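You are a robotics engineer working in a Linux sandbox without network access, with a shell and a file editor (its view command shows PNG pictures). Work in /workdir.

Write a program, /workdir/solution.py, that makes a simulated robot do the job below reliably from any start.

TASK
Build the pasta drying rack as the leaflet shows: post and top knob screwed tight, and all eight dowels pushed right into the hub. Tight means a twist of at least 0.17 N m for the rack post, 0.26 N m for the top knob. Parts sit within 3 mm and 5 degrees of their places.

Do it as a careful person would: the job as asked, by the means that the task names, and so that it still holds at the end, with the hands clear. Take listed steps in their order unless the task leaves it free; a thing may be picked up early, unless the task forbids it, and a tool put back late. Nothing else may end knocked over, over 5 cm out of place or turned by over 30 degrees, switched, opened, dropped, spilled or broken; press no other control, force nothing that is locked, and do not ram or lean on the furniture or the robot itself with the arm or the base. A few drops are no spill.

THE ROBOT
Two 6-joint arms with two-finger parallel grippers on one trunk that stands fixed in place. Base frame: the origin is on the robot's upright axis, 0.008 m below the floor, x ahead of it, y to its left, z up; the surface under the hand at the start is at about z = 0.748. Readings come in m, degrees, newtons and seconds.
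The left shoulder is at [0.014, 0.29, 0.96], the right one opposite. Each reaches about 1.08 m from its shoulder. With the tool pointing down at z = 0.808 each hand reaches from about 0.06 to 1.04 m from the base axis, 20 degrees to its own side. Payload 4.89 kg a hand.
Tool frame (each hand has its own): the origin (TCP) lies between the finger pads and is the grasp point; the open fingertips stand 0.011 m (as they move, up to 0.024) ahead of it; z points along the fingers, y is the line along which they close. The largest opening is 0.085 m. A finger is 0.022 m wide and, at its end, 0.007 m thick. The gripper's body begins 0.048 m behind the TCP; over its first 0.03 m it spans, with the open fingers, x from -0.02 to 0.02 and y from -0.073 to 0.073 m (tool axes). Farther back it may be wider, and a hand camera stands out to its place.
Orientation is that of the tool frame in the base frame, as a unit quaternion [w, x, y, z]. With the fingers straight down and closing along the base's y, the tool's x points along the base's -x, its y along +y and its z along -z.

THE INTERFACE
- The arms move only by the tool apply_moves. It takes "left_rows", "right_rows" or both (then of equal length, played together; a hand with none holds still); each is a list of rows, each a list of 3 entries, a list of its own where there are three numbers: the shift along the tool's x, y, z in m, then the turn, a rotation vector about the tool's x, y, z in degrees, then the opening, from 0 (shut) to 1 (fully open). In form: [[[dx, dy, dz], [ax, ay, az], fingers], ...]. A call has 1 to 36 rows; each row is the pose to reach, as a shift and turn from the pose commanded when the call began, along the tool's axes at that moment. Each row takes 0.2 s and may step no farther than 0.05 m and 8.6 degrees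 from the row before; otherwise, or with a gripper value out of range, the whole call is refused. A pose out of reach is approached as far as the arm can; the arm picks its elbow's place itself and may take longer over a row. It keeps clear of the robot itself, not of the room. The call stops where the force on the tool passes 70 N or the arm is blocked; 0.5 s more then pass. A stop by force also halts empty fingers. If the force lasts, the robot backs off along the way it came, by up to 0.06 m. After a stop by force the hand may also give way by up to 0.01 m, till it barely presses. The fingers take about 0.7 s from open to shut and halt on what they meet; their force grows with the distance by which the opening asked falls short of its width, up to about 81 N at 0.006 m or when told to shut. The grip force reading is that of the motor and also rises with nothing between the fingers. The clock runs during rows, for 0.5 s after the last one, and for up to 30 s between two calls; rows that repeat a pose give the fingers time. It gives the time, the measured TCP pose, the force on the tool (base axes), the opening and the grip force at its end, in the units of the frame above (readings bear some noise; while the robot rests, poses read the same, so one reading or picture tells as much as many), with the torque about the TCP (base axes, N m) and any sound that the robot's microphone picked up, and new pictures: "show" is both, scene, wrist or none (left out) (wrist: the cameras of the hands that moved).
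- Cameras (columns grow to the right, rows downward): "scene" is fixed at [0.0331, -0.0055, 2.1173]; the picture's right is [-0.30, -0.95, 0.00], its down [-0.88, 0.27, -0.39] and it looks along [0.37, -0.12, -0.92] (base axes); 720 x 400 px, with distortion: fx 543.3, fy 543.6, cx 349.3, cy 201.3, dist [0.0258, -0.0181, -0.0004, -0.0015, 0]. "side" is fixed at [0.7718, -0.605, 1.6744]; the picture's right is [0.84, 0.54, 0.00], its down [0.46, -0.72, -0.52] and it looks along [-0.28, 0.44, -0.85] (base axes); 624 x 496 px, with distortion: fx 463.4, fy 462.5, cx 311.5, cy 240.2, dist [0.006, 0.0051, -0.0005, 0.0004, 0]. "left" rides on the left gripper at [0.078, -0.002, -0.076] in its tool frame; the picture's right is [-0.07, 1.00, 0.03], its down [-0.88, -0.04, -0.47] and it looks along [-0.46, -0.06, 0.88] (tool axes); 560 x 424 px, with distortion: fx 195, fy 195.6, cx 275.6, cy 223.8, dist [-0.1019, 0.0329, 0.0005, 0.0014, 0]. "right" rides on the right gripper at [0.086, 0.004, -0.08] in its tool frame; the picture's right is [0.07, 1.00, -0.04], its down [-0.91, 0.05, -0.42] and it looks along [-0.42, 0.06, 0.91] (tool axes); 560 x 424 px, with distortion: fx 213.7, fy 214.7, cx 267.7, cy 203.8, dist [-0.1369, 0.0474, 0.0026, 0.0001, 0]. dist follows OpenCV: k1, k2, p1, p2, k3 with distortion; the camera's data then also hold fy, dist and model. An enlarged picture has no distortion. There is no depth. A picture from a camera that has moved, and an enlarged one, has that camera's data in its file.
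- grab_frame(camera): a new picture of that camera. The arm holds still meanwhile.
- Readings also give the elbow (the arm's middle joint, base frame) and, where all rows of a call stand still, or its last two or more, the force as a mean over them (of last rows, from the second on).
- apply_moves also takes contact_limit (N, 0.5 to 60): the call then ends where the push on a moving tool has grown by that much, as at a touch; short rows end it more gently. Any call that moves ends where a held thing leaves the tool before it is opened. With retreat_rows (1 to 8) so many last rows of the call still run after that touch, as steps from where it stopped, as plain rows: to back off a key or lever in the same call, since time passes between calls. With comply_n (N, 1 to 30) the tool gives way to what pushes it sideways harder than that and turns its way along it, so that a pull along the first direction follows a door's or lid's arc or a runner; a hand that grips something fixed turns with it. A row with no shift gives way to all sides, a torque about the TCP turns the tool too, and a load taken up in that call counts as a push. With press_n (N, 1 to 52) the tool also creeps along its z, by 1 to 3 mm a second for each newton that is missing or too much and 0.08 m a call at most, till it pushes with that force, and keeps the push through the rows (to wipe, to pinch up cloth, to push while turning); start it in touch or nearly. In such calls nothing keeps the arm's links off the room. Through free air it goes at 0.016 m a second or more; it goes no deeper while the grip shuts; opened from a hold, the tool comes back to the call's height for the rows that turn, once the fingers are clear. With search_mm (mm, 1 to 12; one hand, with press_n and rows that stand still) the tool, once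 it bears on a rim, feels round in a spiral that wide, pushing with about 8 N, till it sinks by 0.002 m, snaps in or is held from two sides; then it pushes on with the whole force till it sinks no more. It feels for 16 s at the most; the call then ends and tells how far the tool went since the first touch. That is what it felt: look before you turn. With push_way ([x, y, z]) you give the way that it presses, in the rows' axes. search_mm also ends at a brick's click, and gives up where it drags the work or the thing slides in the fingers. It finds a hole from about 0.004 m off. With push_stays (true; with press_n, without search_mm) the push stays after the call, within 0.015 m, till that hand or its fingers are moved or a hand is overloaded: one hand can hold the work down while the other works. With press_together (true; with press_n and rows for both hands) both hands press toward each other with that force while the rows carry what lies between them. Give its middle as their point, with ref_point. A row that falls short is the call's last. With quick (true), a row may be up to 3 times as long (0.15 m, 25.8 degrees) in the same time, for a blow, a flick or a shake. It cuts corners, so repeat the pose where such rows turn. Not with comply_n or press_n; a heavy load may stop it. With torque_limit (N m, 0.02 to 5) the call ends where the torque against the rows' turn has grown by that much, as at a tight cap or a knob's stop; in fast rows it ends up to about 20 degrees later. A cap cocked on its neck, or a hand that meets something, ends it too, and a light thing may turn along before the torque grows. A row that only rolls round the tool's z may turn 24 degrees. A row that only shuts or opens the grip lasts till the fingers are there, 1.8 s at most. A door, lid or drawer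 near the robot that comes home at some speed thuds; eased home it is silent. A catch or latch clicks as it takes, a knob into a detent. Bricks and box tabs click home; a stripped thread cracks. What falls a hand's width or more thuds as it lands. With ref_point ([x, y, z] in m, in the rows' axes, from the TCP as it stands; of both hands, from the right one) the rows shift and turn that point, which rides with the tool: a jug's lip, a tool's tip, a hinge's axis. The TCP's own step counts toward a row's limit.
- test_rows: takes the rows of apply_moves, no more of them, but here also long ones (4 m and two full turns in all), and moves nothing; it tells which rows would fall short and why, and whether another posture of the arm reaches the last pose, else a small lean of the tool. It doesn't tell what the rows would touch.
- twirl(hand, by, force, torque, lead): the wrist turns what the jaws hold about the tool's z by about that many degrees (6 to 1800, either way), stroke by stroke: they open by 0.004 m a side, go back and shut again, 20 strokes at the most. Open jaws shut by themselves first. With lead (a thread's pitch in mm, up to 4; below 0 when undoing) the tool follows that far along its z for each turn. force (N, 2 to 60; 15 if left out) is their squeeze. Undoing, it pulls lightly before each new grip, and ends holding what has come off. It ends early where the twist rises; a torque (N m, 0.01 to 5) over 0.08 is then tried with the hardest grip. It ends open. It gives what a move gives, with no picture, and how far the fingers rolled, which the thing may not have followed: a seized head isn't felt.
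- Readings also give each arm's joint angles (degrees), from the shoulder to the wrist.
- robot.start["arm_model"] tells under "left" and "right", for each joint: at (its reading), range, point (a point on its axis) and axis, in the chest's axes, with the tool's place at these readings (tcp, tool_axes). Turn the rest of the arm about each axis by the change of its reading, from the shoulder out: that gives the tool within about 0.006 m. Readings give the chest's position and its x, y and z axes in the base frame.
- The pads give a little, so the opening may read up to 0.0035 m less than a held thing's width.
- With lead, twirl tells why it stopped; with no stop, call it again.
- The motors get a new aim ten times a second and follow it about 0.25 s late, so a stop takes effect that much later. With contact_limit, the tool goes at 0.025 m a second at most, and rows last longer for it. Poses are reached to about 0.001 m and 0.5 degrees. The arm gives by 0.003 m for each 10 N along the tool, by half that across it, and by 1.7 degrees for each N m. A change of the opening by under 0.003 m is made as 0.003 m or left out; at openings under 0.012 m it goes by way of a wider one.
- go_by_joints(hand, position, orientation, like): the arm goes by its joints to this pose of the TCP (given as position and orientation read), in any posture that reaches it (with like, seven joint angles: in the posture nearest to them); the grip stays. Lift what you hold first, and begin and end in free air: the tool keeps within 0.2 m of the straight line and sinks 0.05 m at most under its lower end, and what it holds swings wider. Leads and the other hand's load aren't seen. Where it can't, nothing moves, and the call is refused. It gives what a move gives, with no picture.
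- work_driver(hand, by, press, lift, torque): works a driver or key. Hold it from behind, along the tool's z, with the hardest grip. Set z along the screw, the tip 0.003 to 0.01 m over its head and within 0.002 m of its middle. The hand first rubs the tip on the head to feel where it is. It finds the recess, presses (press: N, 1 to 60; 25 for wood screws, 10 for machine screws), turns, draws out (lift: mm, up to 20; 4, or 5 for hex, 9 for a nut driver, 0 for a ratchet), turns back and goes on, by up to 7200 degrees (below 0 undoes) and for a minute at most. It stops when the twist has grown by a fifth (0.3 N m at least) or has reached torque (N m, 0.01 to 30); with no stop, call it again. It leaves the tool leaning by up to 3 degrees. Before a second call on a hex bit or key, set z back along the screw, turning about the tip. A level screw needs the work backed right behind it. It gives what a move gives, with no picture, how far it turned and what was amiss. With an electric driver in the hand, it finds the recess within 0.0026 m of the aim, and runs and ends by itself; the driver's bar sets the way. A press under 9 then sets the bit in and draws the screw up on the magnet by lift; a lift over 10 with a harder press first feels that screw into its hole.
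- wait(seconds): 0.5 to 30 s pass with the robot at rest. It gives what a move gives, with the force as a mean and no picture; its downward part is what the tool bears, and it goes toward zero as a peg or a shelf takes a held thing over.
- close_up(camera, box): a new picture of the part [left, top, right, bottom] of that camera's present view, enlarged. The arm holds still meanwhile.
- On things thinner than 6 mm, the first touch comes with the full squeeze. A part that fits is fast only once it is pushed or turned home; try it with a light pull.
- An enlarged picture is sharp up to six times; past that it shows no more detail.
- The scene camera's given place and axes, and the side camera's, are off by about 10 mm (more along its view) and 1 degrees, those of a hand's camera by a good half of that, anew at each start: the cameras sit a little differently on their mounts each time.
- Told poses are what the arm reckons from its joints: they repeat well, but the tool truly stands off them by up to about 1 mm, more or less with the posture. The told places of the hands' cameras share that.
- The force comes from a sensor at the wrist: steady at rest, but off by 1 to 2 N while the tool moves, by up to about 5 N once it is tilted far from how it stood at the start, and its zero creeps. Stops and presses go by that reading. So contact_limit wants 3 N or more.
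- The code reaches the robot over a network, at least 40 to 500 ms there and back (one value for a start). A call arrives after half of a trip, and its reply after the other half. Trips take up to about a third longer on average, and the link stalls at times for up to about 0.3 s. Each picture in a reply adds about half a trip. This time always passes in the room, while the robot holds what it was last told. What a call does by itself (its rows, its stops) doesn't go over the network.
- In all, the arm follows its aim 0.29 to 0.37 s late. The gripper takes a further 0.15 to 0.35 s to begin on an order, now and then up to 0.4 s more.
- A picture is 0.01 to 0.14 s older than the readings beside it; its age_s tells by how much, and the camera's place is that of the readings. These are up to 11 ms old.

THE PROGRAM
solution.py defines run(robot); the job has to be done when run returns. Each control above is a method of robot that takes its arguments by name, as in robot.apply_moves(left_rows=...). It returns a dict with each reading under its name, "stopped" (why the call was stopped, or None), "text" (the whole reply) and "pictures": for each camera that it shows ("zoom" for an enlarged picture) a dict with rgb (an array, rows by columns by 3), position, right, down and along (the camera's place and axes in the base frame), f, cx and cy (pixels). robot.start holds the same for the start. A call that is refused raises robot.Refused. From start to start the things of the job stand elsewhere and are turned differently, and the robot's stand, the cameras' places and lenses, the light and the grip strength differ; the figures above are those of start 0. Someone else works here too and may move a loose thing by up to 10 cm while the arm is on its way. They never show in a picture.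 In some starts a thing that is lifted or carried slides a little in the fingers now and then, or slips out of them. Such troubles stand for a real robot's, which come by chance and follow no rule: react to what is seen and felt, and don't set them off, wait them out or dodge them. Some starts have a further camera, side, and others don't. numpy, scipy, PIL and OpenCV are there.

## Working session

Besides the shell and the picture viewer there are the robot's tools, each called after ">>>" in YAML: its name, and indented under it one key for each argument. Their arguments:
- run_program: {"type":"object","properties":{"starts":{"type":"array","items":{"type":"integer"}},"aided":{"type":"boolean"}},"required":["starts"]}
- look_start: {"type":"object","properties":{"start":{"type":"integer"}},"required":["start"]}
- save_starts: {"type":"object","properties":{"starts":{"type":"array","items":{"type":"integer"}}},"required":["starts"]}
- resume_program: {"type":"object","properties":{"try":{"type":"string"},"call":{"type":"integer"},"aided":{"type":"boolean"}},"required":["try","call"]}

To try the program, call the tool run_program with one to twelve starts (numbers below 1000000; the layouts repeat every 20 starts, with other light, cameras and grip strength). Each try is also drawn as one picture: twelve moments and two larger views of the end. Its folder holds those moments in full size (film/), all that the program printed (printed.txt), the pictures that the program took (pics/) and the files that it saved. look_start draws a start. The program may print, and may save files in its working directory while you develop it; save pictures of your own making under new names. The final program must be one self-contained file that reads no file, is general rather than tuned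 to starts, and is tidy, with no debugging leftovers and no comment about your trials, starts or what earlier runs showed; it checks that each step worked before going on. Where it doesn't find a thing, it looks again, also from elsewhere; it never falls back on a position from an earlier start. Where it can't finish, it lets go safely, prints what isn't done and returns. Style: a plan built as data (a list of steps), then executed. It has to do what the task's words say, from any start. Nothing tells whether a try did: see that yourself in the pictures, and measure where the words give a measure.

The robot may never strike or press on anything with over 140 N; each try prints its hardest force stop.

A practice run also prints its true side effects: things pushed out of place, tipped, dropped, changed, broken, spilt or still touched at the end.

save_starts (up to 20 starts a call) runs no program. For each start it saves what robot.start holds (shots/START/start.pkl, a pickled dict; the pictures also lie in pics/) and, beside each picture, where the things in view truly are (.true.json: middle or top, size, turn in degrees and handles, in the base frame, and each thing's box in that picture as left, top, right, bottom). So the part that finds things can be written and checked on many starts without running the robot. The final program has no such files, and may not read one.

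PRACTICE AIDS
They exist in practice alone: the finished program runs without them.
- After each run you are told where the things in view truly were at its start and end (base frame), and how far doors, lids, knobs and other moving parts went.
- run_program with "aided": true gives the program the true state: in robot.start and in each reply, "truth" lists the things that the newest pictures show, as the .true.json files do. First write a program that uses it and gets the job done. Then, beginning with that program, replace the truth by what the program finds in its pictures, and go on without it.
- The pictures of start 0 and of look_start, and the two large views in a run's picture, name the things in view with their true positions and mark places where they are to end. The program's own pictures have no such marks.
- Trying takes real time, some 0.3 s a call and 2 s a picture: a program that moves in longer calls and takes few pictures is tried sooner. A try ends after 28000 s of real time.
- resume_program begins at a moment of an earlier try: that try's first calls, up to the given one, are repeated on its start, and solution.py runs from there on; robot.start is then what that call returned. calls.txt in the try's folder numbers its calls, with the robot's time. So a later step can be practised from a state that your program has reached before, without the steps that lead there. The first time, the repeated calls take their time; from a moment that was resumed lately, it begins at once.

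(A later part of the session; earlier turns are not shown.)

```bash
cd /workdir && sed -n 1780,2120p solution.py
```

```text
        helper = self.rig.other(stance.hand)
        outside = self.hold_foot(helper)
        torque = self.tighten(stance, thread, 30 if outside is None else 8)
        if outside is not None:
            helper.glide(shifted(helper.aim, UP * 0.03), 0.005)
            helper.move(outside)
            self.rest(helper)
        return torque

    def screw_tight(self, thread, holding):
        """Screws a part that stands on its thread down and tight. holding(part, yaw, tilt) gives the tool pose."""
        kind = thread.kind
        proud = max(thread.free_turn + 200 - self.turned_by[kind], 0) / 360 * THREAD_PITCH * self.scale
        stance = self.turning_stance(kind, functools.partial(holding, shifted(self.seat_of(kind), UP * proud)))
        self.rest(self.rig.other(stance.hand))
        self.take_stance(stance, kind, proud)
        if stance.tilt:
            stance.tare()
        torque = 0.0
        for press, margin in TIGHTENINGS:
            if torque < thread.snug:
                self.screw_down(stance, thread)
            stance.let_go_to(kind.waist * self.scale, min(max(20, stance.low + 50), stance.high))
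            torque = self.tighten(stance, thread, press) if press else self.tighten_with_help(stance, thread)
            if torque > margin * thread.needed:
                self.let_go(stance.hand, kind.headroom)
                return
        raise Setback(f"the {kind.name} does not come tight")


# ---------------------------------------------------------------- the dowels

@dataclass
class Team:
    """One hand holds the hub while the other pushes dowels along way.

    offset leads from a place as the holder's camera sees it to the same place as the pusher's does.
    """

    holder: Stance
    pusher: Hand
    way: np.ndarray
    offset: np.ndarray = None


@dataclass
class Push:
    """What was felt in a push: how far it went, the force at which the dowel slid, and whether it hit bottom."""

    gone: float = 0.0
    sliding: float = 0.0
    home: bool = False


class Doweller(Rack):
    """Pushes dowels into the hub with both hands."""

    def __init__(self, robot):
        super().__init__(robot)
        self.team = None
        self.started = None
        self.friction = 0.0

    def choose_dowel(self):
        """The pusher and the spot to take the next dowel from. Those that the rack will overhang come first."""
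        options = []
        for (number, (point, yaw)), hand in itertools.product(enumerate(self.spots[DOWEL_KIND]), self.hands):
            find = Find(DOWEL_KIND, self.lying_poses(DOWEL_KIND, point + UP, point, yaw, DOWEL_KIND.lies)[0])
            cost = 0.1 * self.best_grasp(find, [hand], lambda *_: 0).cost + 10 * norm(point - self.base)
            cost += 8 * ramp(hand.flank * (self.base[1] - point[1]), 0, 0.15)
            options.append((cost + 3 * bool(self.team and self.team.pusher is not hand), hand, number))
        if not options or cheapest(options)[0] == np.inf:
            raise Setback("no loose dowel is in view and in reach")
        return cheapest(options)[1:]

    def facing_seat(self, way, out):
        """The pose of a dowel that is pushed into the hub along way, drawn back by out."""
        return self.dowel_seat(pose(place(self.seat_of(HUB_KIND)), rotation(UP * bearing(-way))), 0, out)

    def plan_team(self, pusher):
        """Finds a way to push such that the other hand can hold the collar with its fingers in line with it."""
        holder, hub = self.rig.other(pusher), self.seat_of(HUB_KIND)
        options = []
        for turn, side, tilt in itertools.product(range(-70, 71, 10), (-90, 90), TOP_TILTS):
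            yaw = pusher.outward(self.base) + turn
            hold = self.hold_on(HUB_KIND, hub, yaw + side, tilt)
            cost = self.pilot.strain(holder, [hold, shifted(hold, UP * HUB_KIND.headroom)])
            if cost < np.inf:
                near, far = (self.hold_on(DOWEL_KIND, self.facing_seat(heading(yaw), out), 0, DOWEL_KIND.tilts[0])
                             for out in (0, 0.05))
                cost += self.pilot.strain(pusher, [near, far, shifted(far, UP * 0.05)], holder.arm.solve(hold))
                cost += 0.008 * tilt + 0.001 * abs(turn) + 0.002 * abs(wrap(yaw + side - holder.outward(self.base)))
                options.append((cost, yaw, hold, tilt))
        teams = []
        for cost, yaw, hold, tilt in sorted(options, key=lambda option: option[0])[:12]:
            stance = Stance(holder, tilt, hold, place(hub), *self.pilot.sweep(holder, [hold], self.base))
            if cost < TOO_AWKWARD and stance.high - stance.low >= 30:
                teams.append((cost + 30 / min(stance.high - stance.low, 120), Team(stance, pusher, heading(yaw))))
        if not teams:
            raise Setback("the hands cannot both reach the hub")
        return cheapest(teams)[1]

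    def form_team(self, pusher):
        """Puts the other hand on the hub's collar, and lets both cameras agree on where the hub is."""
        if self.team and self.team.pusher is pusher:
            return
        self.release_hub()
        team = self.plan_team(pusher)
        holder = team.holder.hand
        self.rest(pusher)
        self.take_stance(team.holder, HUB_KIND)
        holder.grip(0)
        if abs(holder.width - HUB_KIND.waist * self.scale) > 0.004:
            raise Setback("the fingers did not close on the hub")
        pusher.opening = FULL_OPENING
        tool = self.hold_on(DOWEL_KIND, self.facing_seat(team.way, 0.035), 0, DOWEL_KIND.tilts[0])
        self.pilot.travel(pusher, shifted(tool, UP * 0.045))
        seen = self.sight_rack(pusher, HUB_KIND, gripper_hiders(holder.now, holder.width))
        team.offset = self.along(seen, HOLE_HEIGHT) - self.along(self.sight_rack(holder, HUB_KIND), HOLE_HEIGHT)
        if norm(team.offset) > 0.005:
            raise Setback("the two cameras disagree about the hub")
        self.team = team

    def release_hub(self):
        if self.team:
            team, self.team = self.team, None
            self.let_go(team.holder.hand, HUB_KIND.headroom)

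    def present(self, holes):
        """Turns the hub until the nearest of these holes faces the pusher. Returns that hole."""
        stance = self.team.holder

        def missing(hole):
            return wrap(bearing(-self.team.way) - self.hub_yaw - 45 * hole)

        def within_sweep(angle):
            return np.clip(angle, stance.low, stance.high)

        def carry_to(angle):
            before = stance.angle
            stopped = abs(angle - before) > 0.3 and stance.swing_to(angle, 8, torque_limit=0.6)
            self.hub_yaw += stance.angle - before
            if stopped:
                raise Setback("the hub does not turn freely")

        self.rest(self.team.pusher)
        hole = min(holes, key=lambda hole: abs(missing(hole)))
        for _ in range(10):
            if abs(stance.angle + missing(hole)) > 5:
                carry_to(within_sweep(stance.angle + missing(hole) + within_sweep(-missing(hole))))
                stance.regrip(HUB_KIND.waist * self.scale, within_sweep(-missing(hole)))
                continue
            carry_to(stance.angle + missing(hole))
            self.sight_rack(stance.hand, HUB_KIND)
            if abs(missing(hole)) < 2:
                return hole
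        raise Setback("the hub does not follow the fingers")

    @staticmethod
    def carrying_to(seat, in_hand):
        """The tool pose that holds a dowel at seat."""
        return seat @ inverse(pose(place(in_hand), axes_along(axis_of(in_hand), -UP)))

    def pushing_strain(self, hand, in_hand):
        tools = [self.carrying_to(self.facing_seat(self.team.way, out), in_hand) for out in (0, 0.06)]
        return self.pilot.strain(hand, tools + [shifted(tools[1], UP * 0.04)], self.team.holder.hand.angles)

    def sight_hub(self, hiders=()):
        """The hub's pose, measured by the holder's camera and given as the pusher's would see it."""
        return shifted(self.sight_rack(self.team.holder.hand, HUB_KIND, hiders), self.team.offset)

    def sight_dowel(self, hub, at):
        """The pose of the carried dowel, which should be at the given pose, as both hands' cameras see it."""
        holder, offset = self.team.holder.hand, self.team.offset
        witness = holder.close_up([self.along(at, -0.015) - offset, self.along(at, 0.08) - offset])
        witness.told = shifted(witness.told, offset)
        return self.sight_load(self.team.pusher, [witness], [(HUB, self.scaled(hub))])

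    def line_up(self, hub, hole):
        """Brings the carried dowel in line with a hole, a little way off."""
        hand = self.team.pusher
        ready = self.dowel_seat(hub, hole, HOLE_DEPTH * self.scale + 0.02)
        for _ in range(4):
            if self.pushing_strain(hand, hand.load.in_hand) > TOO_AWKWARD:
                break
            hand.move(self.carrying_to(ready, hand.load.in_hand), 0.015)
            error = inverse(ready) @ self.sight_dowel(hub, ready)
            if norm(place(error)) < 0.003 and norm(axis_of(error)[:2]) < 0.03:
                return
        raise Setback("the dowel cannot be lined up with its hole")

    def push(self, way, travel, entry=-np.inf, sliding=0.0):
        """Pushes along way until the dowel stalls after about travel, while the holder keeps the hub where it is.

        It gives up if the dowel sticks before it has gone as far as entry. One that sticks later is wiggled.
        """
        hands = hand, holder = self.team.pusher, self.team.holder.hand
        zero = hand.weigh()[0]
        most = min(MOST_PUSH, 2 * holder.read("gripper_force") - 6)
        hub = self.along(self.seat_of(HUB_KIND), HOLE_HEIGHT)
        aims, starts = (hand.aim, holder.aim), (hand.now, holder.now)
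        bending = np.cross(hub - place(hand.now), way) * WRIST_GIVE
        push, brace, shift = Push(sliding=sliding), holder.aim, np.zeros(3)
        drift = force = stiff = heaves = 0.0
        while not push.home and push.gone < travel + 0.004 and heaves < 8 and (force < 16 or push.gone > entry):
            closing = 0.005 if 8 < force < 24 and push.gone > entry else 0.003 if force < most - 10 else 0.002
            heaves += force > most
            shift = shift + way * (closing * (force < most) * (1 - 0.45 * stiff) - drift)
            brace = shifted(starts[1] @ inverse(holder.now) @ brace, -way * closing * (force < most) * 0.45 * stiff)
            goal = shifted(turned(aims[0], bending * force, place(aims[0])), shift)
            jammed = force > 30 and stiff > 0.7 and push.gone < travel - 0.0007
            wiggle = [shifted(goal, rotation(way * turn) @ UP * 0.003) for turn in range(0, 361, 45) if jammed]
            if self.rig.play({hand: wiggle + [goal] * 3, holder: [brace] * 3}):
                break
            felt = hand.wrench()[0] - zero
            advance, drift = ((apply(one.now @ inverse(start), hub) - hub) @ way for one, start in zip(hands, starts))
            before, push.gone, force = push.gone, advance - drift, -felt @ way
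            stiff = np.clip(1 - (push.gone - before) / closing, 0, 1) * (force > 3)
            if stiff < 0.6 and push.gone < travel - 0.001:
                push.sliding = max(push.sliding, force)
            firm = force > most - 2 or force > push.sliding + 12 and push.gone > travel + 0.0002
            push.home = firm and stiff > 0.7 and push.gone > travel - 0.0015
            across = felt + way * force
            shift = shift + unit(across) * np.clip(norm(across) - 1, 0, 4) * 0.7 * ARM_GIVE
        eased = shifted(aims[0], shift + way * (push.gone - shift @ way)), aims[1]
        self.rig.play({one: line(one.aim, goal, fewest=4) for one, goal in zip(hands, eased)})
        return push

    def twist_fast(self, way):
        """Twists a loose dowel until its hole grips it, and pushes it home. Returns the twist and the push."""
        hand, twist = self.team.pusher, 0
        for turn in (0, 28, -56):
            twist += turn
            hand.glide(turned(hand.aim, way * turn, place(hand.aim @ hand.load.in_hand)), 0.004)
            if hand.holds_fast(-way, 0.002):
                return twist, self.push(way, 0, sliding=10)
        hand.glide(turned(hand.aim, -way * twist, place(hand.aim @ hand.load.in_hand)), 0.004)
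        self.withdraw(way, HOLE_DEPTH + 0.015)
        raise Setback("the hole does not grip the dowel")

    def withdraw(self, way, distance):
        hand = self.team.pusher
        hand.glide(shifted(hand.aim, -way * distance), 0.004)
        self.started, hand.load.engaged = None, False

    def insert_dowel(self):
        """Fetches a dowel and pushes it into the next hole, as far as the grip on it allows."""
        hand, spot = self.choose_dowel()
        self.form_team(hand)
        free = [hole for hole in range(8) if hole not in self.filled]
        crosswise = [hole for hole in free if all((hole - other) % 2 == 0 for other in self.filled)]
        hole = self.present(crosswise or free)
        find = self.locate(DOWEL_KIND, [hand], spot)
        load = self.take(find, self.best_grasp(find, [hand], self.pushing_strain)).load
        depth = HOLE_DEPTH * self.scale
        outside = self.dowel_seat(self.seat_of(HUB_KIND), hole, depth + 0.04)
        self.pilot.travel(hand, shifted(self.carrying_to(outside, load.in_hand), UP * 0.04))
        for up, aside in ((0, 0), (0.001, 0), (-0.001, 0), (0, 0.001), (0, -0.001)):
            hub = self.sight_hub()
            self.line_up(hub, hole)
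            seat = self.dowel_seat(hub, hole)
            mouth = seat @ nudge([up, aside, depth + 0.004, 0, DOWEL_DROOP, 0])
            hand.settle(self.carrying_to(mouth, load.in_hand), 0.008)
            travel = place(inverse(seat) @ hand.now @ load.in_hand)[2]
            self.started, load.engaged, way = hole, True, -axis_of(seat)
            push = self.push(way, travel, travel - depth + 0.0045)
            hub = self.sight_hub([(DOWEL, self.scaled(seat))])
            seat = self.dowel_seat(hub, hole)
            dowel = self.sight_dowel(hub, seat)
            if place(inverse(seat) @ dowel)[2] < depth - 0.0045:
                self.leave_dowel(dowel, seat, push)
                return
            self.withdraw(way, 0.015)
        raise Setback("the dowel does not find its hole")

    def leave_dowel(self, dowel, seat, push):
        """Sets a dowel that is in its hole straight, and lets go of it."""
        hand, twist = self.team.pusher, 0
        way, proud = -axis_of(seat), place(inverse(seat) @ dowel)[2]
        hand.glide(turned(hand.aim, np.clip(swing(axis_of(dowel), -way), -2, 2), self.along(seat, HOLE_DEPTH / 2)))
        if push.sliding < LOOSE and proud < 0.003:
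            twist, push = self.twist_fast(way)
        self.friction = push.sliding if proud < 0.003 else 0.0
        self.filled.add(self.started)
        if push.home and proud < 0.0015:
            self.finish_dowel()
        tip, hand.load = place(hand.aim @ hand.load.in_hand), None
        hand.grip(hand.width + 0.02)
        if twist:
            hand.glide(turned(hand.aim, -way * twist, tip))
        self.draw_back(hand, 0.05)

    def press_dowel(self):
        """Pushes the dowel that was started, on its outer end, with shut fingers."""
        hole = self.started
        self.filled.add(hole)
        self.outline_rack()
        self.form_team(self.team.pusher if self.team else self.hands[0])
        hand, holder = self.team.pusher, self.team.holder.hand
        if heading(self.hub_yaw + 45 * hole) @ self.team.way > -0.997:
            self.present([hole])
        hub = self.sight_rack(holder, HUB_KIND)
        guess = self.dowel_seat(hub, hole, 0.006)
        view = holder.close_up(self.extent(DOWEL_KIND, guess), 24)
        hiders = [(HUB, self.scaled(hub)), *gripper_hiders(hand.now, hand.width)]
        dowel, support = self.best_fit([view], DOWEL_KIND, [guess], [0.001, 0.001, 0.004, 2, 2, 0.01], 0.008,
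                                       about=guess, hiders=hiders)
        if support < 0.5:
            self.started = None
            self.filled.remove(hole)
            raise Setback("the dowel did not stay in its hole")
        way, gap = -axis_of(dowel), HOLE_DEPTH * self.scale + 0.002
        end = place(self.dowel_seat(hub, hole)) - way * (DOWEL_LENGTH * self.scale + gap) + self.team.offset
        options = []
        for tilt, below in ((0, 0.008), (12, 0.002), (25, 0.002)):
            tool = pose(end - UP * below, leaning(bearing(way), tilt)) @ pose([0.011, 0, -fingertip_reach(0)])
            cost = self.pilot.strain(hand, [tool, shifted(tool, UP * 0.05)], holder.angles)
            options.append((cost + 0.03 * tilt, tool))
        tool = cheapest(options)[1]
        hand.opening = 0
        self.pilot.travel(hand, shifted(tool, UP * 0.05))
        hand.settle(tool, 0.01)
        push = self.push(way, gap + (place(tool) - place(hand.now)) @ way, sliding=self.friction)
        hand.move(shifted(hand.aim, -way * 0.015))
        self.draw_back(hand, 0.05)
        if not push.home:
            raise Setback("the dowel does not go home")
        self.finish_dowel()

    def finish_dowel(self):
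        self.started = None
        self.note_fitted(DOWEL_KIND)


# ---------------------------------------------------------------- the steps of the leaflet

@dataclass(frozen=True)
class Thread:
    """A screwed joint."""

    kind: Kind
```

```bash
cd /workdir && cp solution.py bak/solution_059.py && rm -rf bak/src_h && cp -r src bak/src_h && python3 -m pyflakes solution.py; python3 -c "import solution"
```

```text
python3.13: No module named pyflakes
```

>>> run_program:
  starts: [431,452,473,494,515,536,557,578,599,620,642]

```text
start 431: the program ran to its end; ended at 1693 s after 986 calls; force stops 0; side effects: none; picture: runs/059_start431/film.png
truly, at the start (base frame, m): marble foot middle [0.601, 0.043, 0.754], turned -13.0 degrees; rack hub middle [0.605, 0.243, 0.758], turned -129.0 degrees; drying dowel middle [0.441, 0.465, 0.762], turned -114.0 degrees; drying dowel middle [0.427, 0.426, 0.762], turned -114.0 degrees; drying dowel middle [0.412, 0.387, 0.762], turned -114.0 degrees; drying dowel middle [0.39, 0.352, 0.762], turned -114.0 degrees; drying dowel middle [0.628, -0.14, 0.762], turned -88.0 degrees; drying dowel middle [0.633, -0.18, 0.762], turned -88.0 degrees; drying dowel middle [0.628, -0.223, 0.762], turned -88.0 degrees; drying dowel middle [0.632, -0.263, 0.762], turned -88.0 degrees; rack post middle [0.333, 0.032, 0.771], turned 26.0 degrees; top knob middle [0.647, -0.083, 0.755], turned 15.0 degrees; dowel cradle middle [0.63, -0.202, 0.75], turned -88.0 degrees; chilli oil bottle middle [0.85, -0.037, 0.84], turned -147.0 degrees; leaflet middle [0.815, 0.289, 0.881], turned -83.0 degrees; dowel cradle middle [0.418, 0.407, 0.75], turned -114.0 degrees
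truly, at the end (base frame, m): marble foot middle [0.603, 0.044, 0.754], turned -26.0 degrees; rack hub middle [0.603, 0.044, 0.992], turned 41.0 degrees; drying dowel middle [0.542, 0.113, 0.984], turned 41.0 degrees; drying dowel middle [0.673, 0.105, 0.984], turned -49.0 degrees; drying dowel middle [0.664, -0.026, 0.984], turned -139.0 degrees; drying dowel middle [0.533, -0.017, 0.983], turned 131.0 degrees; drying dowel middle [0.511, 0.05, 0.982], turned -94.0 degrees; drying dowel middle [0.609, 0.136, 0.982], turned 175.0 degrees; drying dowel middle [0.597, -0.049, 0.983], turned -4.0 degrees; drying dowel middle [0.695, 0.037, 0.983], turned 86.0 degrees; rack post middle [0.603, 0.044, 0.89], turned -11.0 degrees; top knob middle [0.603, 0.044, 1.028], turned 108.0 degrees
Trying to slide the hub onto the post: the hub slipped out of the left hand
Trying to start the top knob on its thread: the knob slipped out of the right hand
The rack is built.

start 452: the program ran to its end; ended at 1511 s after 894 calls; force stops 0; side effects: none; picture: runs/059_start452/film.png
truly, at the start (base frame, m): marble foot middle [0.623, -0.215, 0.753], turned -111.0 degrees; rack hub middle [0.701, -0.023, 0.756], turned -84.0 degrees; drying dowel middle [0.477, 0.151, 0.76], turned -69.0 degrees; drying dowel middle [0.495, 0.114, 0.76], turned -69.0 degrees; drying dowel middle [0.513, 0.076, 0.76], turned -69.0 degrees; drying dowel middle [0.522, 0.035, 0.76], turned -69.0 degrees; drying dowel middle [0.435, -0.448, 0.76], turned -133.0 degrees; drying dowel middle [0.409, -0.48, 0.76], turned -133.0 degrees; drying dowel middle [0.376, -0.507, 0.76], turned -133.0 degrees; drying dowel middle [0.349, -0.539, 0.76], turned -133.0 degrees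; rack post middle [0.437, -0.153, 0.769], turned 17.0 degrees; top knob middle [0.559, -0.349, 0.754], turned -59.0 degrees; dowel cradle middle [0.393, -0.493, 0.748], turned -133.0 degrees; post cradle middle [0.431, -0.13, 0.752], turned 17.0 degrees; dowel cradle middle [0.502, 0.094, 0.748], turned -69.0 degrees; spray bottle middle [0.713, 0.14, 0.872], turned 66.0 degrees
truly, at the end (base frame, m): marble foot middle [0.628, -0.217, 0.753], turned -131.0 degrees; rack hub middle [0.628, -0.217, 0.99], turned -29.0 degrees; drying dowel middle [0.671, -0.135, 0.981], turned 152.0 degrees; drying dowel middle [0.547, -0.172, 0.981], turned -119.0 degrees; drying dowel middle [0.709, -0.261, 0.98], turned 61.0 degrees; drying dowel middle [0.584, -0.298, 0.98], turned -29.0 degrees; drying dowel middle [0.654, -0.306, 0.981], turned -164.0 degrees; drying dowel middle [0.717, -0.191, 0.982], turned -74.0 degrees; drying dowel middle [0.603, -0.128, 0.982], turned 16.0 degrees; drying dowel middle [0.539, -0.242, 0.982], turned 106.0 degrees; rack post middle [0.628, -0.217, 0.888], turned -165.0 degrees; top knob middle [0.628, -0.217, 1.026], turned -55.0 degrees
The rack is built.

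start 473: the program ran to its end; ended at 1328 s after 798 calls; force stops 0; side effects: none; picture: runs/059_start473/film.png
truly, at the start (base frame, m): marble foot middle [0.865, -0.033, 0.756], turned -83.0 degrees; rack hub middle [0.875, 0.174, 0.76], turned -111.0 degrees; drying dowel middle [0.777, 0.399, 0.765], turned -86.0 degrees; drying dowel middle [0.784, 0.354, 0.765], turned -86.0 degrees; drying dowel middle [0.79, 0.309, 0.765], turned -86.0 degrees; drying dowel middle [0.787, 0.264, 0.765], turned -86.0 degrees; drying dowel middle [0.839, -0.24, 0.765], turned -69.0 degrees; drying dowel middle [0.858, -0.281, 0.765], turned -69.0 degrees; drying dowel middle [0.868, -0.325, 0.765], turned -69.0 degrees; drying dowel middle [0.888, -0.366, 0.765], turned -69.0 degrees; rack post middle [0.695, -0.002, 0.774], turned -168.0 degrees; top knob middle [0.941, -0.131, 0.757], turned 115.0 degrees; dowel cradle middle [0.785, 0.331, 0.751], turned -86.0 degrees; dowel cradle middle [0.863, -0.303, 0.751], turned -69.0 degrees; post cradle middle [0.688, 0.022, 0.755], turned 12.0 degrees
truly, at the end (base frame, m): marble foot middle [0.864, -0.034, 0.756], turned -87.0 degrees; rack hub middle [0.864, -0.034, 1.014], turned -117.0 degrees; drying dowel middle [0.769, -0.065, 1.005], turned -72.0 degrees; drying dowel middle [0.833, 0.062, 1.005], turned -162.0 degrees; drying dowel middle [0.896, -0.129, 1.005], turned 18.0 degrees; drying dowel middle [0.96, -0.003, 1.004], turned 108.0 degrees; drying dowel middle [0.954, -0.079, 1.004], turned 63.0 degrees; drying dowel middle [0.818, -0.123, 1.003], turned -27.0 degrees; drying dowel middle [0.91, 0.056, 1.004], turned -27.0 degrees; drying dowel middle [0.775, 0.012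, 1.004], turned -117.0 degrees; rack post middle [0.864, -0.034, 0.904], turned -163.0 degrees; top knob middle [0.864, -0.034, 1.053], turned -140.0 degrees
The rack is built.

start 494: the program ran to its end; ended at 1226 s after 702 calls; force stops 0; side effects: none; picture: runs/059_start494/film.png
truly, at the start (base frame, m): marble foot middle [0.66, 0.137, 0.754], turned -74.0 degrees; rack hub middle [0.548, 0.339, 0.759], turned -47.0 degrees; drying dowel middle [0.627, 0.572, 0.763], turned -90.0 degrees; drying dowel middle [0.63, 0.528, 0.763], turned -90.0 degrees; drying dowel middle [0.633, 0.484, 0.763], turned -90.0 degrees; drying dowel middle [0.627, 0.44, 0.763], turned -90.0 degrees; drying dowel middle [0.58, -0.119, 0.763], turned -52.0 degrees; drying dowel middle [0.608, -0.15, 0.763], turned -52.0 degrees; drying dowel middle [0.632, -0.189, 0.763], turned -52.0 degrees; drying dowel middle [0.661, -0.221, 0.763], turned -52.0 degrees; rack post middle [0.472, 0.173, 0.772], turned 3.0 degrees; top knob middle [0.732, -0.023, 0.756], turned 53.0 degrees; dowel cradle middle [0.62, -0.17, 0.75], turned -52.0 degrees; post cradle middle [0.472, 0.198, 0.753], turned 3.0 degrees; dowel cradle middle [0.63, 0.505, 0.75], turned -90.0 degrees; chilli oil bottle middle [0.865, -0.112, 0.839], turned -57.0 degrees
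truly, at the end (base frame, m): marble foot middle [0.665, 0.137, 0.754], turned -80.0 degrees; rack hub middle [0.665, 0.137, 1.005], turned -37.0 degrees; drying dowel middle [0.587, 0.196, 0.996], turned -127.0 degrees; drying dowel middle [0.606, 0.059, 0.996], turned -37.0 degrees; drying dowel middle [0.743, 0.079, 0.996], turned 53.0 degrees; drying dowel middle [0.723, 0.216, 0.995], turned 143.0 degrees; drying dowel middle [0.679, 0.041, 0.994], turned 8.0 degrees; drying dowel middle [0.761, 0.152, 0.995], turned 98.0 degrees; drying dowel middle [0.651, 0.234, 0.995], turned -172.0 degrees; drying dowel middle [0.568, 0.124, 0.995], turned -82.0 degrees; rack post middle [0.665, 0.137, 0.898], turned 127.0 degrees; top knob middle [0.665, 0.137, 1.043], turned 107.0 degrees
The rack is built.

start 515: the program ran to its end; ended at 1267 s after 764 calls; force stops 0; side effects: none; picture: runs/059_start515/film.png
truly, at the start (base frame, m): marble foot middle [0.647, 0.055, 0.763], turned -82.0 degrees; rack hub middle [0.627, 0.242, 0.767], turned 172.0 degrees; drying dowel middle [0.545, 0.448, 0.771], turned -83.0 degrees; drying dowel middle [0.554, 0.404, 0.771], turned -83.0 degrees; drying dowel middle [0.563, 0.36, 0.771], turned -83.0 degrees; drying dowel middle [0.562, 0.315, 0.771], turned -83.0 degrees; drying dowel middle [0.722, -0.168, 0.771], turned -110.0 degrees; drying dowel middle [0.71, -0.211, 0.771], turned -110.0 degrees; drying dowel middle [0.689, -0.252, 0.771], turned -110.0 degrees; drying dowel middle [0.676, -0.295, 0.771], turned -110.0 degrees; rack post middle [0.475, 0.097, 0.781], turned 5.0 degrees; top knob middle [0.688, -0.091, 0.764], turned -67.0 degrees; dowel cradle middle [0.699,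 -0.231, 0.758], turned -110.0 degrees; dowel cradle middle [0.557, 0.382, 0.758], turned -83.0 degrees; post cradle middle [0.474, 0.123, 0.762], turned 4.0 degrees; spray bottle middle [0.995, -0.318, 0.881], turned -158.0 degrees
truly, at the end (base frame, m): marble foot middle [0.651, 0.052, 0.763], turned -84.0 degrees; rack hub middle [0.651, 0.052, 1.019], turned 2.0 degrees; drying dowel middle [0.719, 0.126, 1.01], turned 138.0 degrees; drying dowel middle [0.577, 0.119, 1.011], turned -132.0 degrees; drying dowel middle [0.725, -0.015, 1.01], turned 48.0 degrees; drying dowel middle [0.584, -0.021, 1.01], turned -42.0 degrees; drying dowel middle [0.647, 0.152, 1.009], turned 2.0 degrees; drying dowel middle [0.551, 0.048, 1.009], turned 92.0 degrees; drying dowel middle [0.655, -0.048, 1.01], turned -178.0 degrees; drying dowel middle [0.751, 0.056, 1.009], turned -88.0 degrees; rack post middle [0.651, 0.052, 0.91], turned 21.0 degrees; top knob middle [0.651, 0.052, 1.058], turned 179.0 degrees
Trying to put the top knob where the dowels will not overhang it: the knob has moved
The rack is built.

start 536: the program ran to its end; ended at 1313 s after 749 calls; force stops 0; side effects: none; picture: runs/059_start536/film.png
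truly, at the start (base frame, m): marble foot middle [0.701, 0.089, 0.75], turned -90.0 degrees; rack hub middle [0.584, 0.283, 0.754], turned 32.0 degrees; drying dowel middle [0.615, 0.504, 0.758], turned -64.0 degrees; drying dowel middle [0.637, 0.466, 0.758], turned -64.0 degrees; drying dowel middle [0.66, 0.427, 0.758], turned -64.0 degrees; drying dowel middle [0.674, 0.385, 0.758], turned -64.0 degrees; drying dowel middle [0.696, -0.151, 0.758], turned -113.0 degrees; drying dowel middle [0.681, -0.193, 0.758], turned -113.0 degrees; drying dowel middle [0.657, -0.232, 0.758], turned -113.0 degrees; drying dowel middle [0.642, -0.274, 0.758], turned -113.0 degrees; rack post middle [0.557, 0.039, 0.767], turned 177.0 degrees; top knob middle [0.838, 0.04, 0.751], turned -168.0 degrees; dowel cradle middle [0.648, 0.445, 0.745], turned -64.0 degrees; dowel cradle middle [0.669, -0.213, 0.745], turned -113.0 degrees; leaflet middle [0.913, 0.382, 0.862], turned -83.0 degrees; chilli oil bottle middle [0.437, 0.563, 0.834], turned 42.0 degrees
truly, at the end (base frame, m): marble foot middle [0.7, 0.089, 0.75], turned -91.0 degrees; rack hub middle [0.7, 0.089, 1.004], turned -172.0 degrees; drying dowel middle [0.76, 0.167, 0.994], turned -37.0 degrees; drying dowel middle [0.621, 0.148, 0.994], turned 53.0 degrees; drying dowel middle [0.779, 0.029, 0.994], turned 53.0 degrees; drying dowel middle [0.64, 0.01, 0.994], turned -37.0 degrees; drying dowel middle [0.602, 0.075, 0.993], turned 98.0 degrees; drying dowel middle [0.686, 0.187, 0.993], turned 8.0 degrees; drying dowel middle [0.714, -0.009, 0.993], turned -173.0 degrees; drying dowel middle [0.798, 0.103, 0.993], turned 98.0 degrees; rack post middle [0.7, 0.089, 0.895], turned 176.0 degrees; top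 knob middle [0.7, 0.089, 1.042], turned -170.0 degrees; chilli oil bottle middle [0.437, 0.563, 0.834], turned 42.0 degrees
Trying to start the top knob on its thread: the knob slipped out of the right hand
The rack is built.

start 557: the program ran to its end; ended at 1264 s after 712 calls; force stops 0; side effects: none; picture: runs/059_start557/film.png
truly, at the start (base frame, m): marble foot middle [0.708, -0.067, 0.759], turned -173.0 degrees; rack hub middle [0.626, 0.17, 0.763], turned -18.0 degrees; drying dowel middle [0.62, 0.374, 0.767], turned -88.0 degrees; drying dowel middle [0.624, 0.334, 0.767], turned -88.0 degrees; drying dowel middle [0.628, 0.293, 0.767], turned -88.0 degrees; drying dowel middle [0.624, 0.253, 0.767], turned -88.0 degrees; drying dowel middle [0.413, -0.288, 0.767], turned -64.0 degrees; drying dowel middle [0.432, -0.322, 0.767], turned -64.0 degrees; drying dowel middle [0.445, -0.362, 0.767], turned -64.0 degrees; drying dowel middle [0.465, -0.397, 0.767], turned -64.0 degrees; rack post middle [0.5, -0.086, 0.775], turned 179.0 degrees; top knob middle [0.763, -0.24, 0.76], turned -178.0 degrees; balsamic bottle middle [0.633, -0.29, 0.82], turned -88.0 degrees; post cradle middle [0.5, -0.063, 0.758], turned -1.0 degrees; dowel cradle middle [0.625, 0.313, 0.755], turned -88.0 degrees; dowel cradle middle [0.439, -0.342, 0.755], turned -64.0 degrees
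truly, at the end (base frame, m): marble foot middle [0.714, -0.066, 0.759], turned 175.0 degrees; rack hub middle [0.714, -0.066, 0.991], turned -48.0 degrees; drying dowel middle [0.709, -0.157, 0.982], turned -3.0 degrees; drying dowel middle [0.624, -0.061, 0.982], turned -93.0 degrees; drying dowel middle [0.804, -0.071, 0.982], turned 87.0 degrees; drying dowel middle [0.719, 0.024, 0.982], turned 177.0 degrees; drying dowel middle [0.775, -0.133, 0.982], turned -138.0 degrees; drying dowel middle [0.781, -0.006, 0.983], turned 132.0 degrees; drying dowel middle [0.653, 0.001, 0.983], turned -138.0 degrees; drying dowel middle [0.647, -0.127, 0.984], turned -48.0 degrees; rack post middle [0.714, -0.066, 0.892], turned -117.0 degrees; top knob middle [0.714, -0.066, 1.026], turned 59.0 degrees
The rack is built.

start 578: the program ran to its end; ended at 1111 s after 665 calls; force stops 0; side effects: none; picture: runs/059_start578/film.png
truly, at the start (base frame, m): marble foot middle [0.581, 0.202, 0.751], turned -92.0 degrees; rack hub middle [0.487, 0.336, 0.755], turned 13.0 degrees; drying dowel middle [0.424, 0.548, 0.759], turned -50.0 degrees; drying dowel middle [0.456, 0.515, 0.759], turned -50.0 degrees; drying dowel middle [0.488, 0.482, 0.759], turned -50.0 degrees; drying dowel middle [0.512, 0.443, 0.759], turned -50.0 degrees; drying dowel middle [0.734, -0.028, 0.759], turned -102.0 degrees; drying dowel middle [0.728, -0.072, 0.759], turned -102.0 degrees; drying dowel middle [0.712, -0.116, 0.759], turned -102.0 degrees; drying dowel middle [0.705, -0.16, 0.759], turned -102.0 degrees; rack post middle [0.406, 0.206, 0.769], turned -170.0 degrees; top knob middle [0.762, 0.087, 0.752], turned -145.0 degrees; dowel cradle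 middle [0.72, -0.094, 0.746], turned -102.0 degrees; post cradle middle [0.401, 0.232, 0.75], turned 10.0 degrees; dowel cradle middle [0.471, 0.497, 0.746], turned -50.0 degrees; tumbler middle [0.873, -0.279, 0.78], turned -47.0 degrees
truly, at the end (base frame, m): marble foot middle [0.575, 0.203, 0.751], turned -89.0 degrees; rack hub middle [0.576, 0.203, 1.011], turned -165.0 degrees; drying dowel middle [0.549, 0.301, 1.001], turned 16.0 degrees; drying dowel middle [0.478, 0.176, 1.001], turned -75.0 degrees; drying dowel middle [0.602, 0.105, 1.001], turned 15.0 degrees; drying dowel middle [0.674, 0.23, 1.001], turned 105.0 degrees; drying dowel middle [0.626, 0.291, 1.001], turned -30.0 degrees; drying dowel middle [0.664, 0.153, 1.002], turned -120.0 degrees; drying dowel middle [0.487, 0.253, 1.002], turned 60.0 degrees; drying dowel middle [0.526, 0.115, 1.002], turned -29.0 degrees; rack post middle [0.575, 0.203, 0.9], turned -80.0 degrees; top knob middle [0.575, 0.203, 1.05], turned -24.0 degrees
The rack is built.

start 599: the program ran to its end; ended at 1248 s after 660 calls; force stops 0; side effects: none; picture: runs/059_start599/film.png
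truly, at the start (base frame, m): marble foot middle [0.649, 0.013, 0.761], turned 178.0 degrees; rack hub middle [0.66, 0.216, 0.766], turned 61.0 degrees; drying dowel middle [0.521, 0.439, 0.77], turned -82.0 degrees; drying dowel middle [0.531, 0.395, 0.77], turned -82.0 degrees; drying dowel middle [0.54, 0.35, 0.77], turned -82.0 degrees; drying dowel middle [0.541, 0.304, 0.77], turned -82.0 degrees; drying dowel middle [0.6, -0.242, 0.77], turned -75.0 degrees; drying dowel middle [0.615, -0.284, 0.77], turned -75.0 degrees; drying dowel middle [0.621, -0.33, 0.77], turned -75.0 degrees; drying dowel middle [0.636, -0.372, 0.77], turned -75.0 degrees; rack post middle [0.427, 0.046, 0.779], turned 14.0 degrees; top knob middle [0.673, -0.144, 0.762], turned -83.0 degrees; dowel cradle middle [0.618, -0.307, 0.757], turned -75.0 degrees; leaflet middle [0.907, 0.265, 0.873], turned -94.0 degrees; dowel cradle middle [0.534, 0.372, 0.757], turned -82.0 degrees; post cradle middle [0.422, 0.072, 0.76], turned 14.0 degrees
truly, at the end (base frame, m): marble foot middle [0.651, 0.013, 0.761], turned 173.0 degrees; rack hub middle [0.652, 0.013, 1.021], turned 45.0 degrees; drying dowel middle [0.723, 0.085, 1.012], turned 135.0 degrees; drying dowel middle [0.58, 0.084, 1.012], turned -135.0 degrees; drying dowel middle [0.723, -0.058, 1.011], turned 45.0 degrees; drying dowel middle [0.58, -0.059, 1.011], turned -45.0 degrees; drying dowel middle [0.651, -0.088, 1.01], turned 0.0 degrees; drying dowel middle [0.55, 0.013, 1.01], turned -90.0 degrees; drying dowel middle [0.651, 0.114, 1.01], turned -180.0 degrees; drying dowel middle [0.753, 0.013, 1.01], turned 90.0 degrees; rack post middle [0.651, 0.013, 0.91], turned 89.0 degrees; top knob middle [0.651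, 0.013, 1.06], turned -32.0 degrees
The rack is built.

start 620: the program ran to its end; ended at 1127 s after 686 calls; force stops 0; side effects: none; picture: runs/059_start620/film.png
truly, at the start (base frame, m): marble foot middle [0.659, -0.197, 0.765], turned 9.0 degrees; rack hub middle [0.574, -0.019, 0.77], turned -90.0 degrees; drying dowel middle [0.656, 0.264, 0.774], turned -134.0 degrees; drying dowel middle [0.626, 0.228, 0.774], turned -134.0 degrees; drying dowel middle [0.595, 0.192, 0.774], turned -134.0 degrees; drying dowel middle [0.558, 0.164, 0.774], turned -134.0 degrees; drying dowel middle [0.439, -0.394, 0.774], turned -71.0 degrees; drying dowel middle [0.458, -0.438, 0.774], turned -71.0 degrees; drying dowel middle [0.466, -0.483, 0.774], turned -71.0 degrees; drying dowel middle [0.484, -0.526, 0.774], turned -71.0 degrees; rack post middle [0.455, -0.06, 0.784], turned 18.0 degrees; top knob middle [0.634, -0.382, 0.766], turned 11.0 degrees; post cradle middle [0.448, -0.034, 0.764], turned 18.0 degrees; dowel cradle middle [0.462, -0.46, 0.76], turned -71.0 degrees; dowel cradle middle [0.609, 0.211, 0.76], turned -134.0 degrees; balsamic bottle middle [0.73, -0.597, 0.824], turned 98.0 degrees
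truly, at the end (base frame, m): marble foot middle [0.66, -0.196, 0.765], turned 1.0 degrees; rack hub middle [0.66, -0.197, 1.032], turned -62.0 degrees; drying dowel middle [0.612, -0.105, 1.022], turned -152.0 degrees; drying dowel middle [0.752, -0.148, 1.021], turned -62.0 degrees; drying dowel middle [0.708, -0.288, 1.021], turned -152.0 degrees; drying dowel middle [0.568, -0.244, 1.021], turned -63.0 degrees; drying dowel middle [0.63, -0.296, 1.02], turned 163.0 degrees; drying dowel middle [0.561, -0.166, 1.021], turned 73.0 degrees; drying dowel middle [0.69, -0.097, 1.021], turned -17.0 degrees; drying dowel middle [0.76, -0.227, 1.021], turned -107.0 degrees; rack post middle [0.66, -0.196, 0.917], turned 171.0 degrees; top knob middle [0.66, -0.196, 1.072], turned -59.0 degrees; dowel cradle middle [0.462, -0.461, 0.76], turned -71.0 degrees
The rack is built.

start 642: the program ran to its end; ended at 1330 s after 779 calls; force stops 0; side effects: none; picture: runs/059_start642/film.png
truly, at the start (base frame, m): marble foot middle [0.572, -0.246, 0.764], turned 64.0 degrees; rack hub middle [0.507, -0.018, 0.768], turned -88.0 degrees; drying dowel middle [0.683, 0.142, 0.772], turned -76.0 degrees; drying dowel middle [0.696, 0.102, 0.772], turned -76.0 degrees; drying dowel middle [0.709, 0.061, 0.772], turned -76.0 degrees; drying dowel middle [0.713, 0.018, 0.772], turned -76.0 degrees; drying dowel middle [0.407, -0.48, 0.772], turned -138.0 degrees; drying dowel middle [0.378, -0.51, 0.772], turned -138.0 degrees; drying dowel middle [0.342, -0.535, 0.772], turned -138.0 degrees; drying dowel middle [0.313, -0.565, 0.772], turned -138.0 degrees; rack post middle [0.434, -0.275, 0.781], turned -13.0 degrees; top knob middle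 [0.609, -0.463, 0.765], turned 29.0 degrees; dowel cradle middle [0.36, -0.523, 0.76], turned -138.0 degrees; dowel cradle middle [0.701, 0.081, 0.76], turned -76.0 degrees; pink salt rock middle [0.504, -0.751, 0.803], turned 52.0 degrees; post cradle middle [0.44, -0.251, 0.763], turned -13.0 degrees
truly, at the end (base frame, m): marble foot middle [0.57, -0.246, 0.764], turned 53.0 degrees; rack hub middle [0.57, -0.246, 1.008], turned -70.0 degrees; drying dowel middle [0.659, -0.214, 0.999], turned 110.0 degrees; drying dowel middle [0.538, -0.157, 1.0], turned -160.0 degrees; drying dowel middle [0.602, -0.335, 0.998], turned 20.0 degrees; drying dowel middle [0.48, -0.278, 0.998], turned -70.0 degrees; drying dowel middle [0.529, -0.332, 0.997], turned 154.0 degrees; drying dowel middle [0.484, -0.206, 0.997], turned 64.0 degrees; drying dowel middle [0.61, -0.161, 0.997], turned -25.0 degrees; drying dowel middle [0.655, -0.287, 0.998], turned -115.0 degrees; rack post middle [0.57, -0.246, 0.903], turned 90.0 degrees; top knob middle [0.57, -0.246, 1.045], turned 63.0 degrees
The rack is built.
```

>>> save_starts:
  starts: [431,452,473,494,515,536,557,578,599,620,642]

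```text
shots/431: start.pkl, pics/000_scene.true.json, pics/000_right.true.json, pics/000_left.true.json, pics/000_side.true.json
shots/452: start.pkl, pics/000_scene.true.json, pics/000_right.true.json, pics/000_left.true.json, pics/000_side.true.json
shots/473: start.pkl, pics/000_scene.true.json, pics/000_right.true.json, pics/000_left.true.json, pics/000_side.true.json
shots/494: start.pkl, pics/000_scene.true.json, pics/000_right.true.json, pics/000_left.true.json, pics/000_side.true.json
shots/515: start.pkl, pics/000_scene.true.json, pics/000_right.true.json, pics/000_left.true.json, pics/000_side.true.json
shots/536: start.pkl, pics/000_scene.true.json, pics/000_right.true.json, pics/000_left.true.json, pics/000_side.true.json
shots/557: start.pkl, pics/000_scene.true.json, pics/000_right.true.json, pics/000_left.true.json, pics/000_side.true.json
shots/578: start.pkl, pics/000_scene.true.json, pics/000_right.true.json, pics/000_left.true.json, pics/000_side.true.json
shots/599: start.pkl, pics/000_scene.true.json, pics/000_right.true.json, pics/000_left.true.json, pics/000_side.true.json
shots/620: start.pkl, pics/000_scene.true.json, pics/000_right.true.json, pics/000_left.true.json, pics/000_side.true.json
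shots/642: start.pkl, pics/000_scene.true.json, pics/000_right.true.json, pics/000_left.true.json, pics/000_side.true.json
```

```bash
cd /workdir && cat dev/ends.py; ls runs/059_start431 runs/059_start431/film; tail -30 runs/059_start431/calls.txt | cut -c1-260; cat dev/mont.py
```

```text
import glob,pickle,sys,numpy as np
for d in sorted(sum((glob.glob(f'/workdir/runs/{a}*/cases') for a in sys.argv[1:]),[])):
    T=pickle.load(open(sorted(glob.glob(d+'/*'))[-1],'rb'))['truth']
    H=[t for t in T if t['name']=='rack hub'][0]; D=np.array([np.array(t['centre'])-H['centre'] for t in T if t['name']=='drying dowel'])*1000; D=D[np.linalg.norm(D,axis=1)<130]
    if len(D)<3: continue
    a=np.arctan2(D[:,1],D[:,0]); m=np.angle(np.exp(8j*a).mean())/8; e=np.angle(np.exp(8j*(a-m)))/8*np.hypot(D[:,0],D[:,1]); o=np.argsort(a)
    A=np.c_[D[:,:2],np.ones(len(D))]; k=np.linalg.lstsq(A,D[:,2],rcond=None)[0]
    print(d[-9:-6],'side',e[o].round().astype(int),'up',(D[:,2]-A@k)[o].round().astype(int),'tilt %.1f'%np.degrees(np.hypot(*k[:2])),'mean z %.1f'%k[2])
runs/059_start431:
calls.txt
film
film.png
pics
printed.txt
solution.py

runs/059_start431/film:
00_0s.png
01_59s.png
02_113s.png
03_192s.png
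04_268s.png
05_412s.png
06_567s.png
07_819s.png
08_965s.png
09_1188s.png
10_1391s.png
11_1693s.png
957 1638.6 s apply_moves
958 1639.9 s apply_moves
959 1641.5 s apply_moves
960 1642.7 s apply_moves
961 1643.8 s apply_moves
962 1645.0 s apply_moves
963 1646.3 s apply_moves
964 1647.9 s apply_moves
965 1649.3 s apply_moves
966 1651.0 s apply_moves
967 1655.5 s apply_moves
968 1659.9 s apply_moves
969 1662.4 s apply_moves
970 1663.9 s apply_moves
971 1664.9 s apply_moves
972 1666.2 s apply_moves
973 1668.4 s apply_moves
974 1669.7 s apply_moves
975 1671.1 s apply_moves
976 1672.5 s apply_moves
977 1673.8 s apply_moves
978 1675.2 s apply_moves
979 1676.6 s apply_moves
980 1677.9 s apply_moves
981 1680.3 s apply_moves
982 1681.9 s apply_moves
983 1686.2 s apply_moves
984 1687.5 s apply_moves
985 1688.9 s apply_moves
986 1693.4 s apply_moves
import sys,cv2,numpy as np,glob
ims=[]
for a in sys.argv[1:]:
    for f in sorted(glob.glob(a)):
        I=cv2.imread(f)
        for im in (np.hsplit(I,2) if I.shape[1]>1000 else [I]):
            im=cv2.resize(im,(560,424)); cv2.putText(im,f.split('/')[-1],(3,415),0,.5,(255,255,255)); ims.append(im)
n=4 if len(ims)>6 else 2
while len(ims)%n: ims.append(ims[0]*0)
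cv2.imwrite('/workdir/viz/a.png',np.vstack([np.hstack(ims[k:k+n]) for k in range(0,len(ims),n)]))
```

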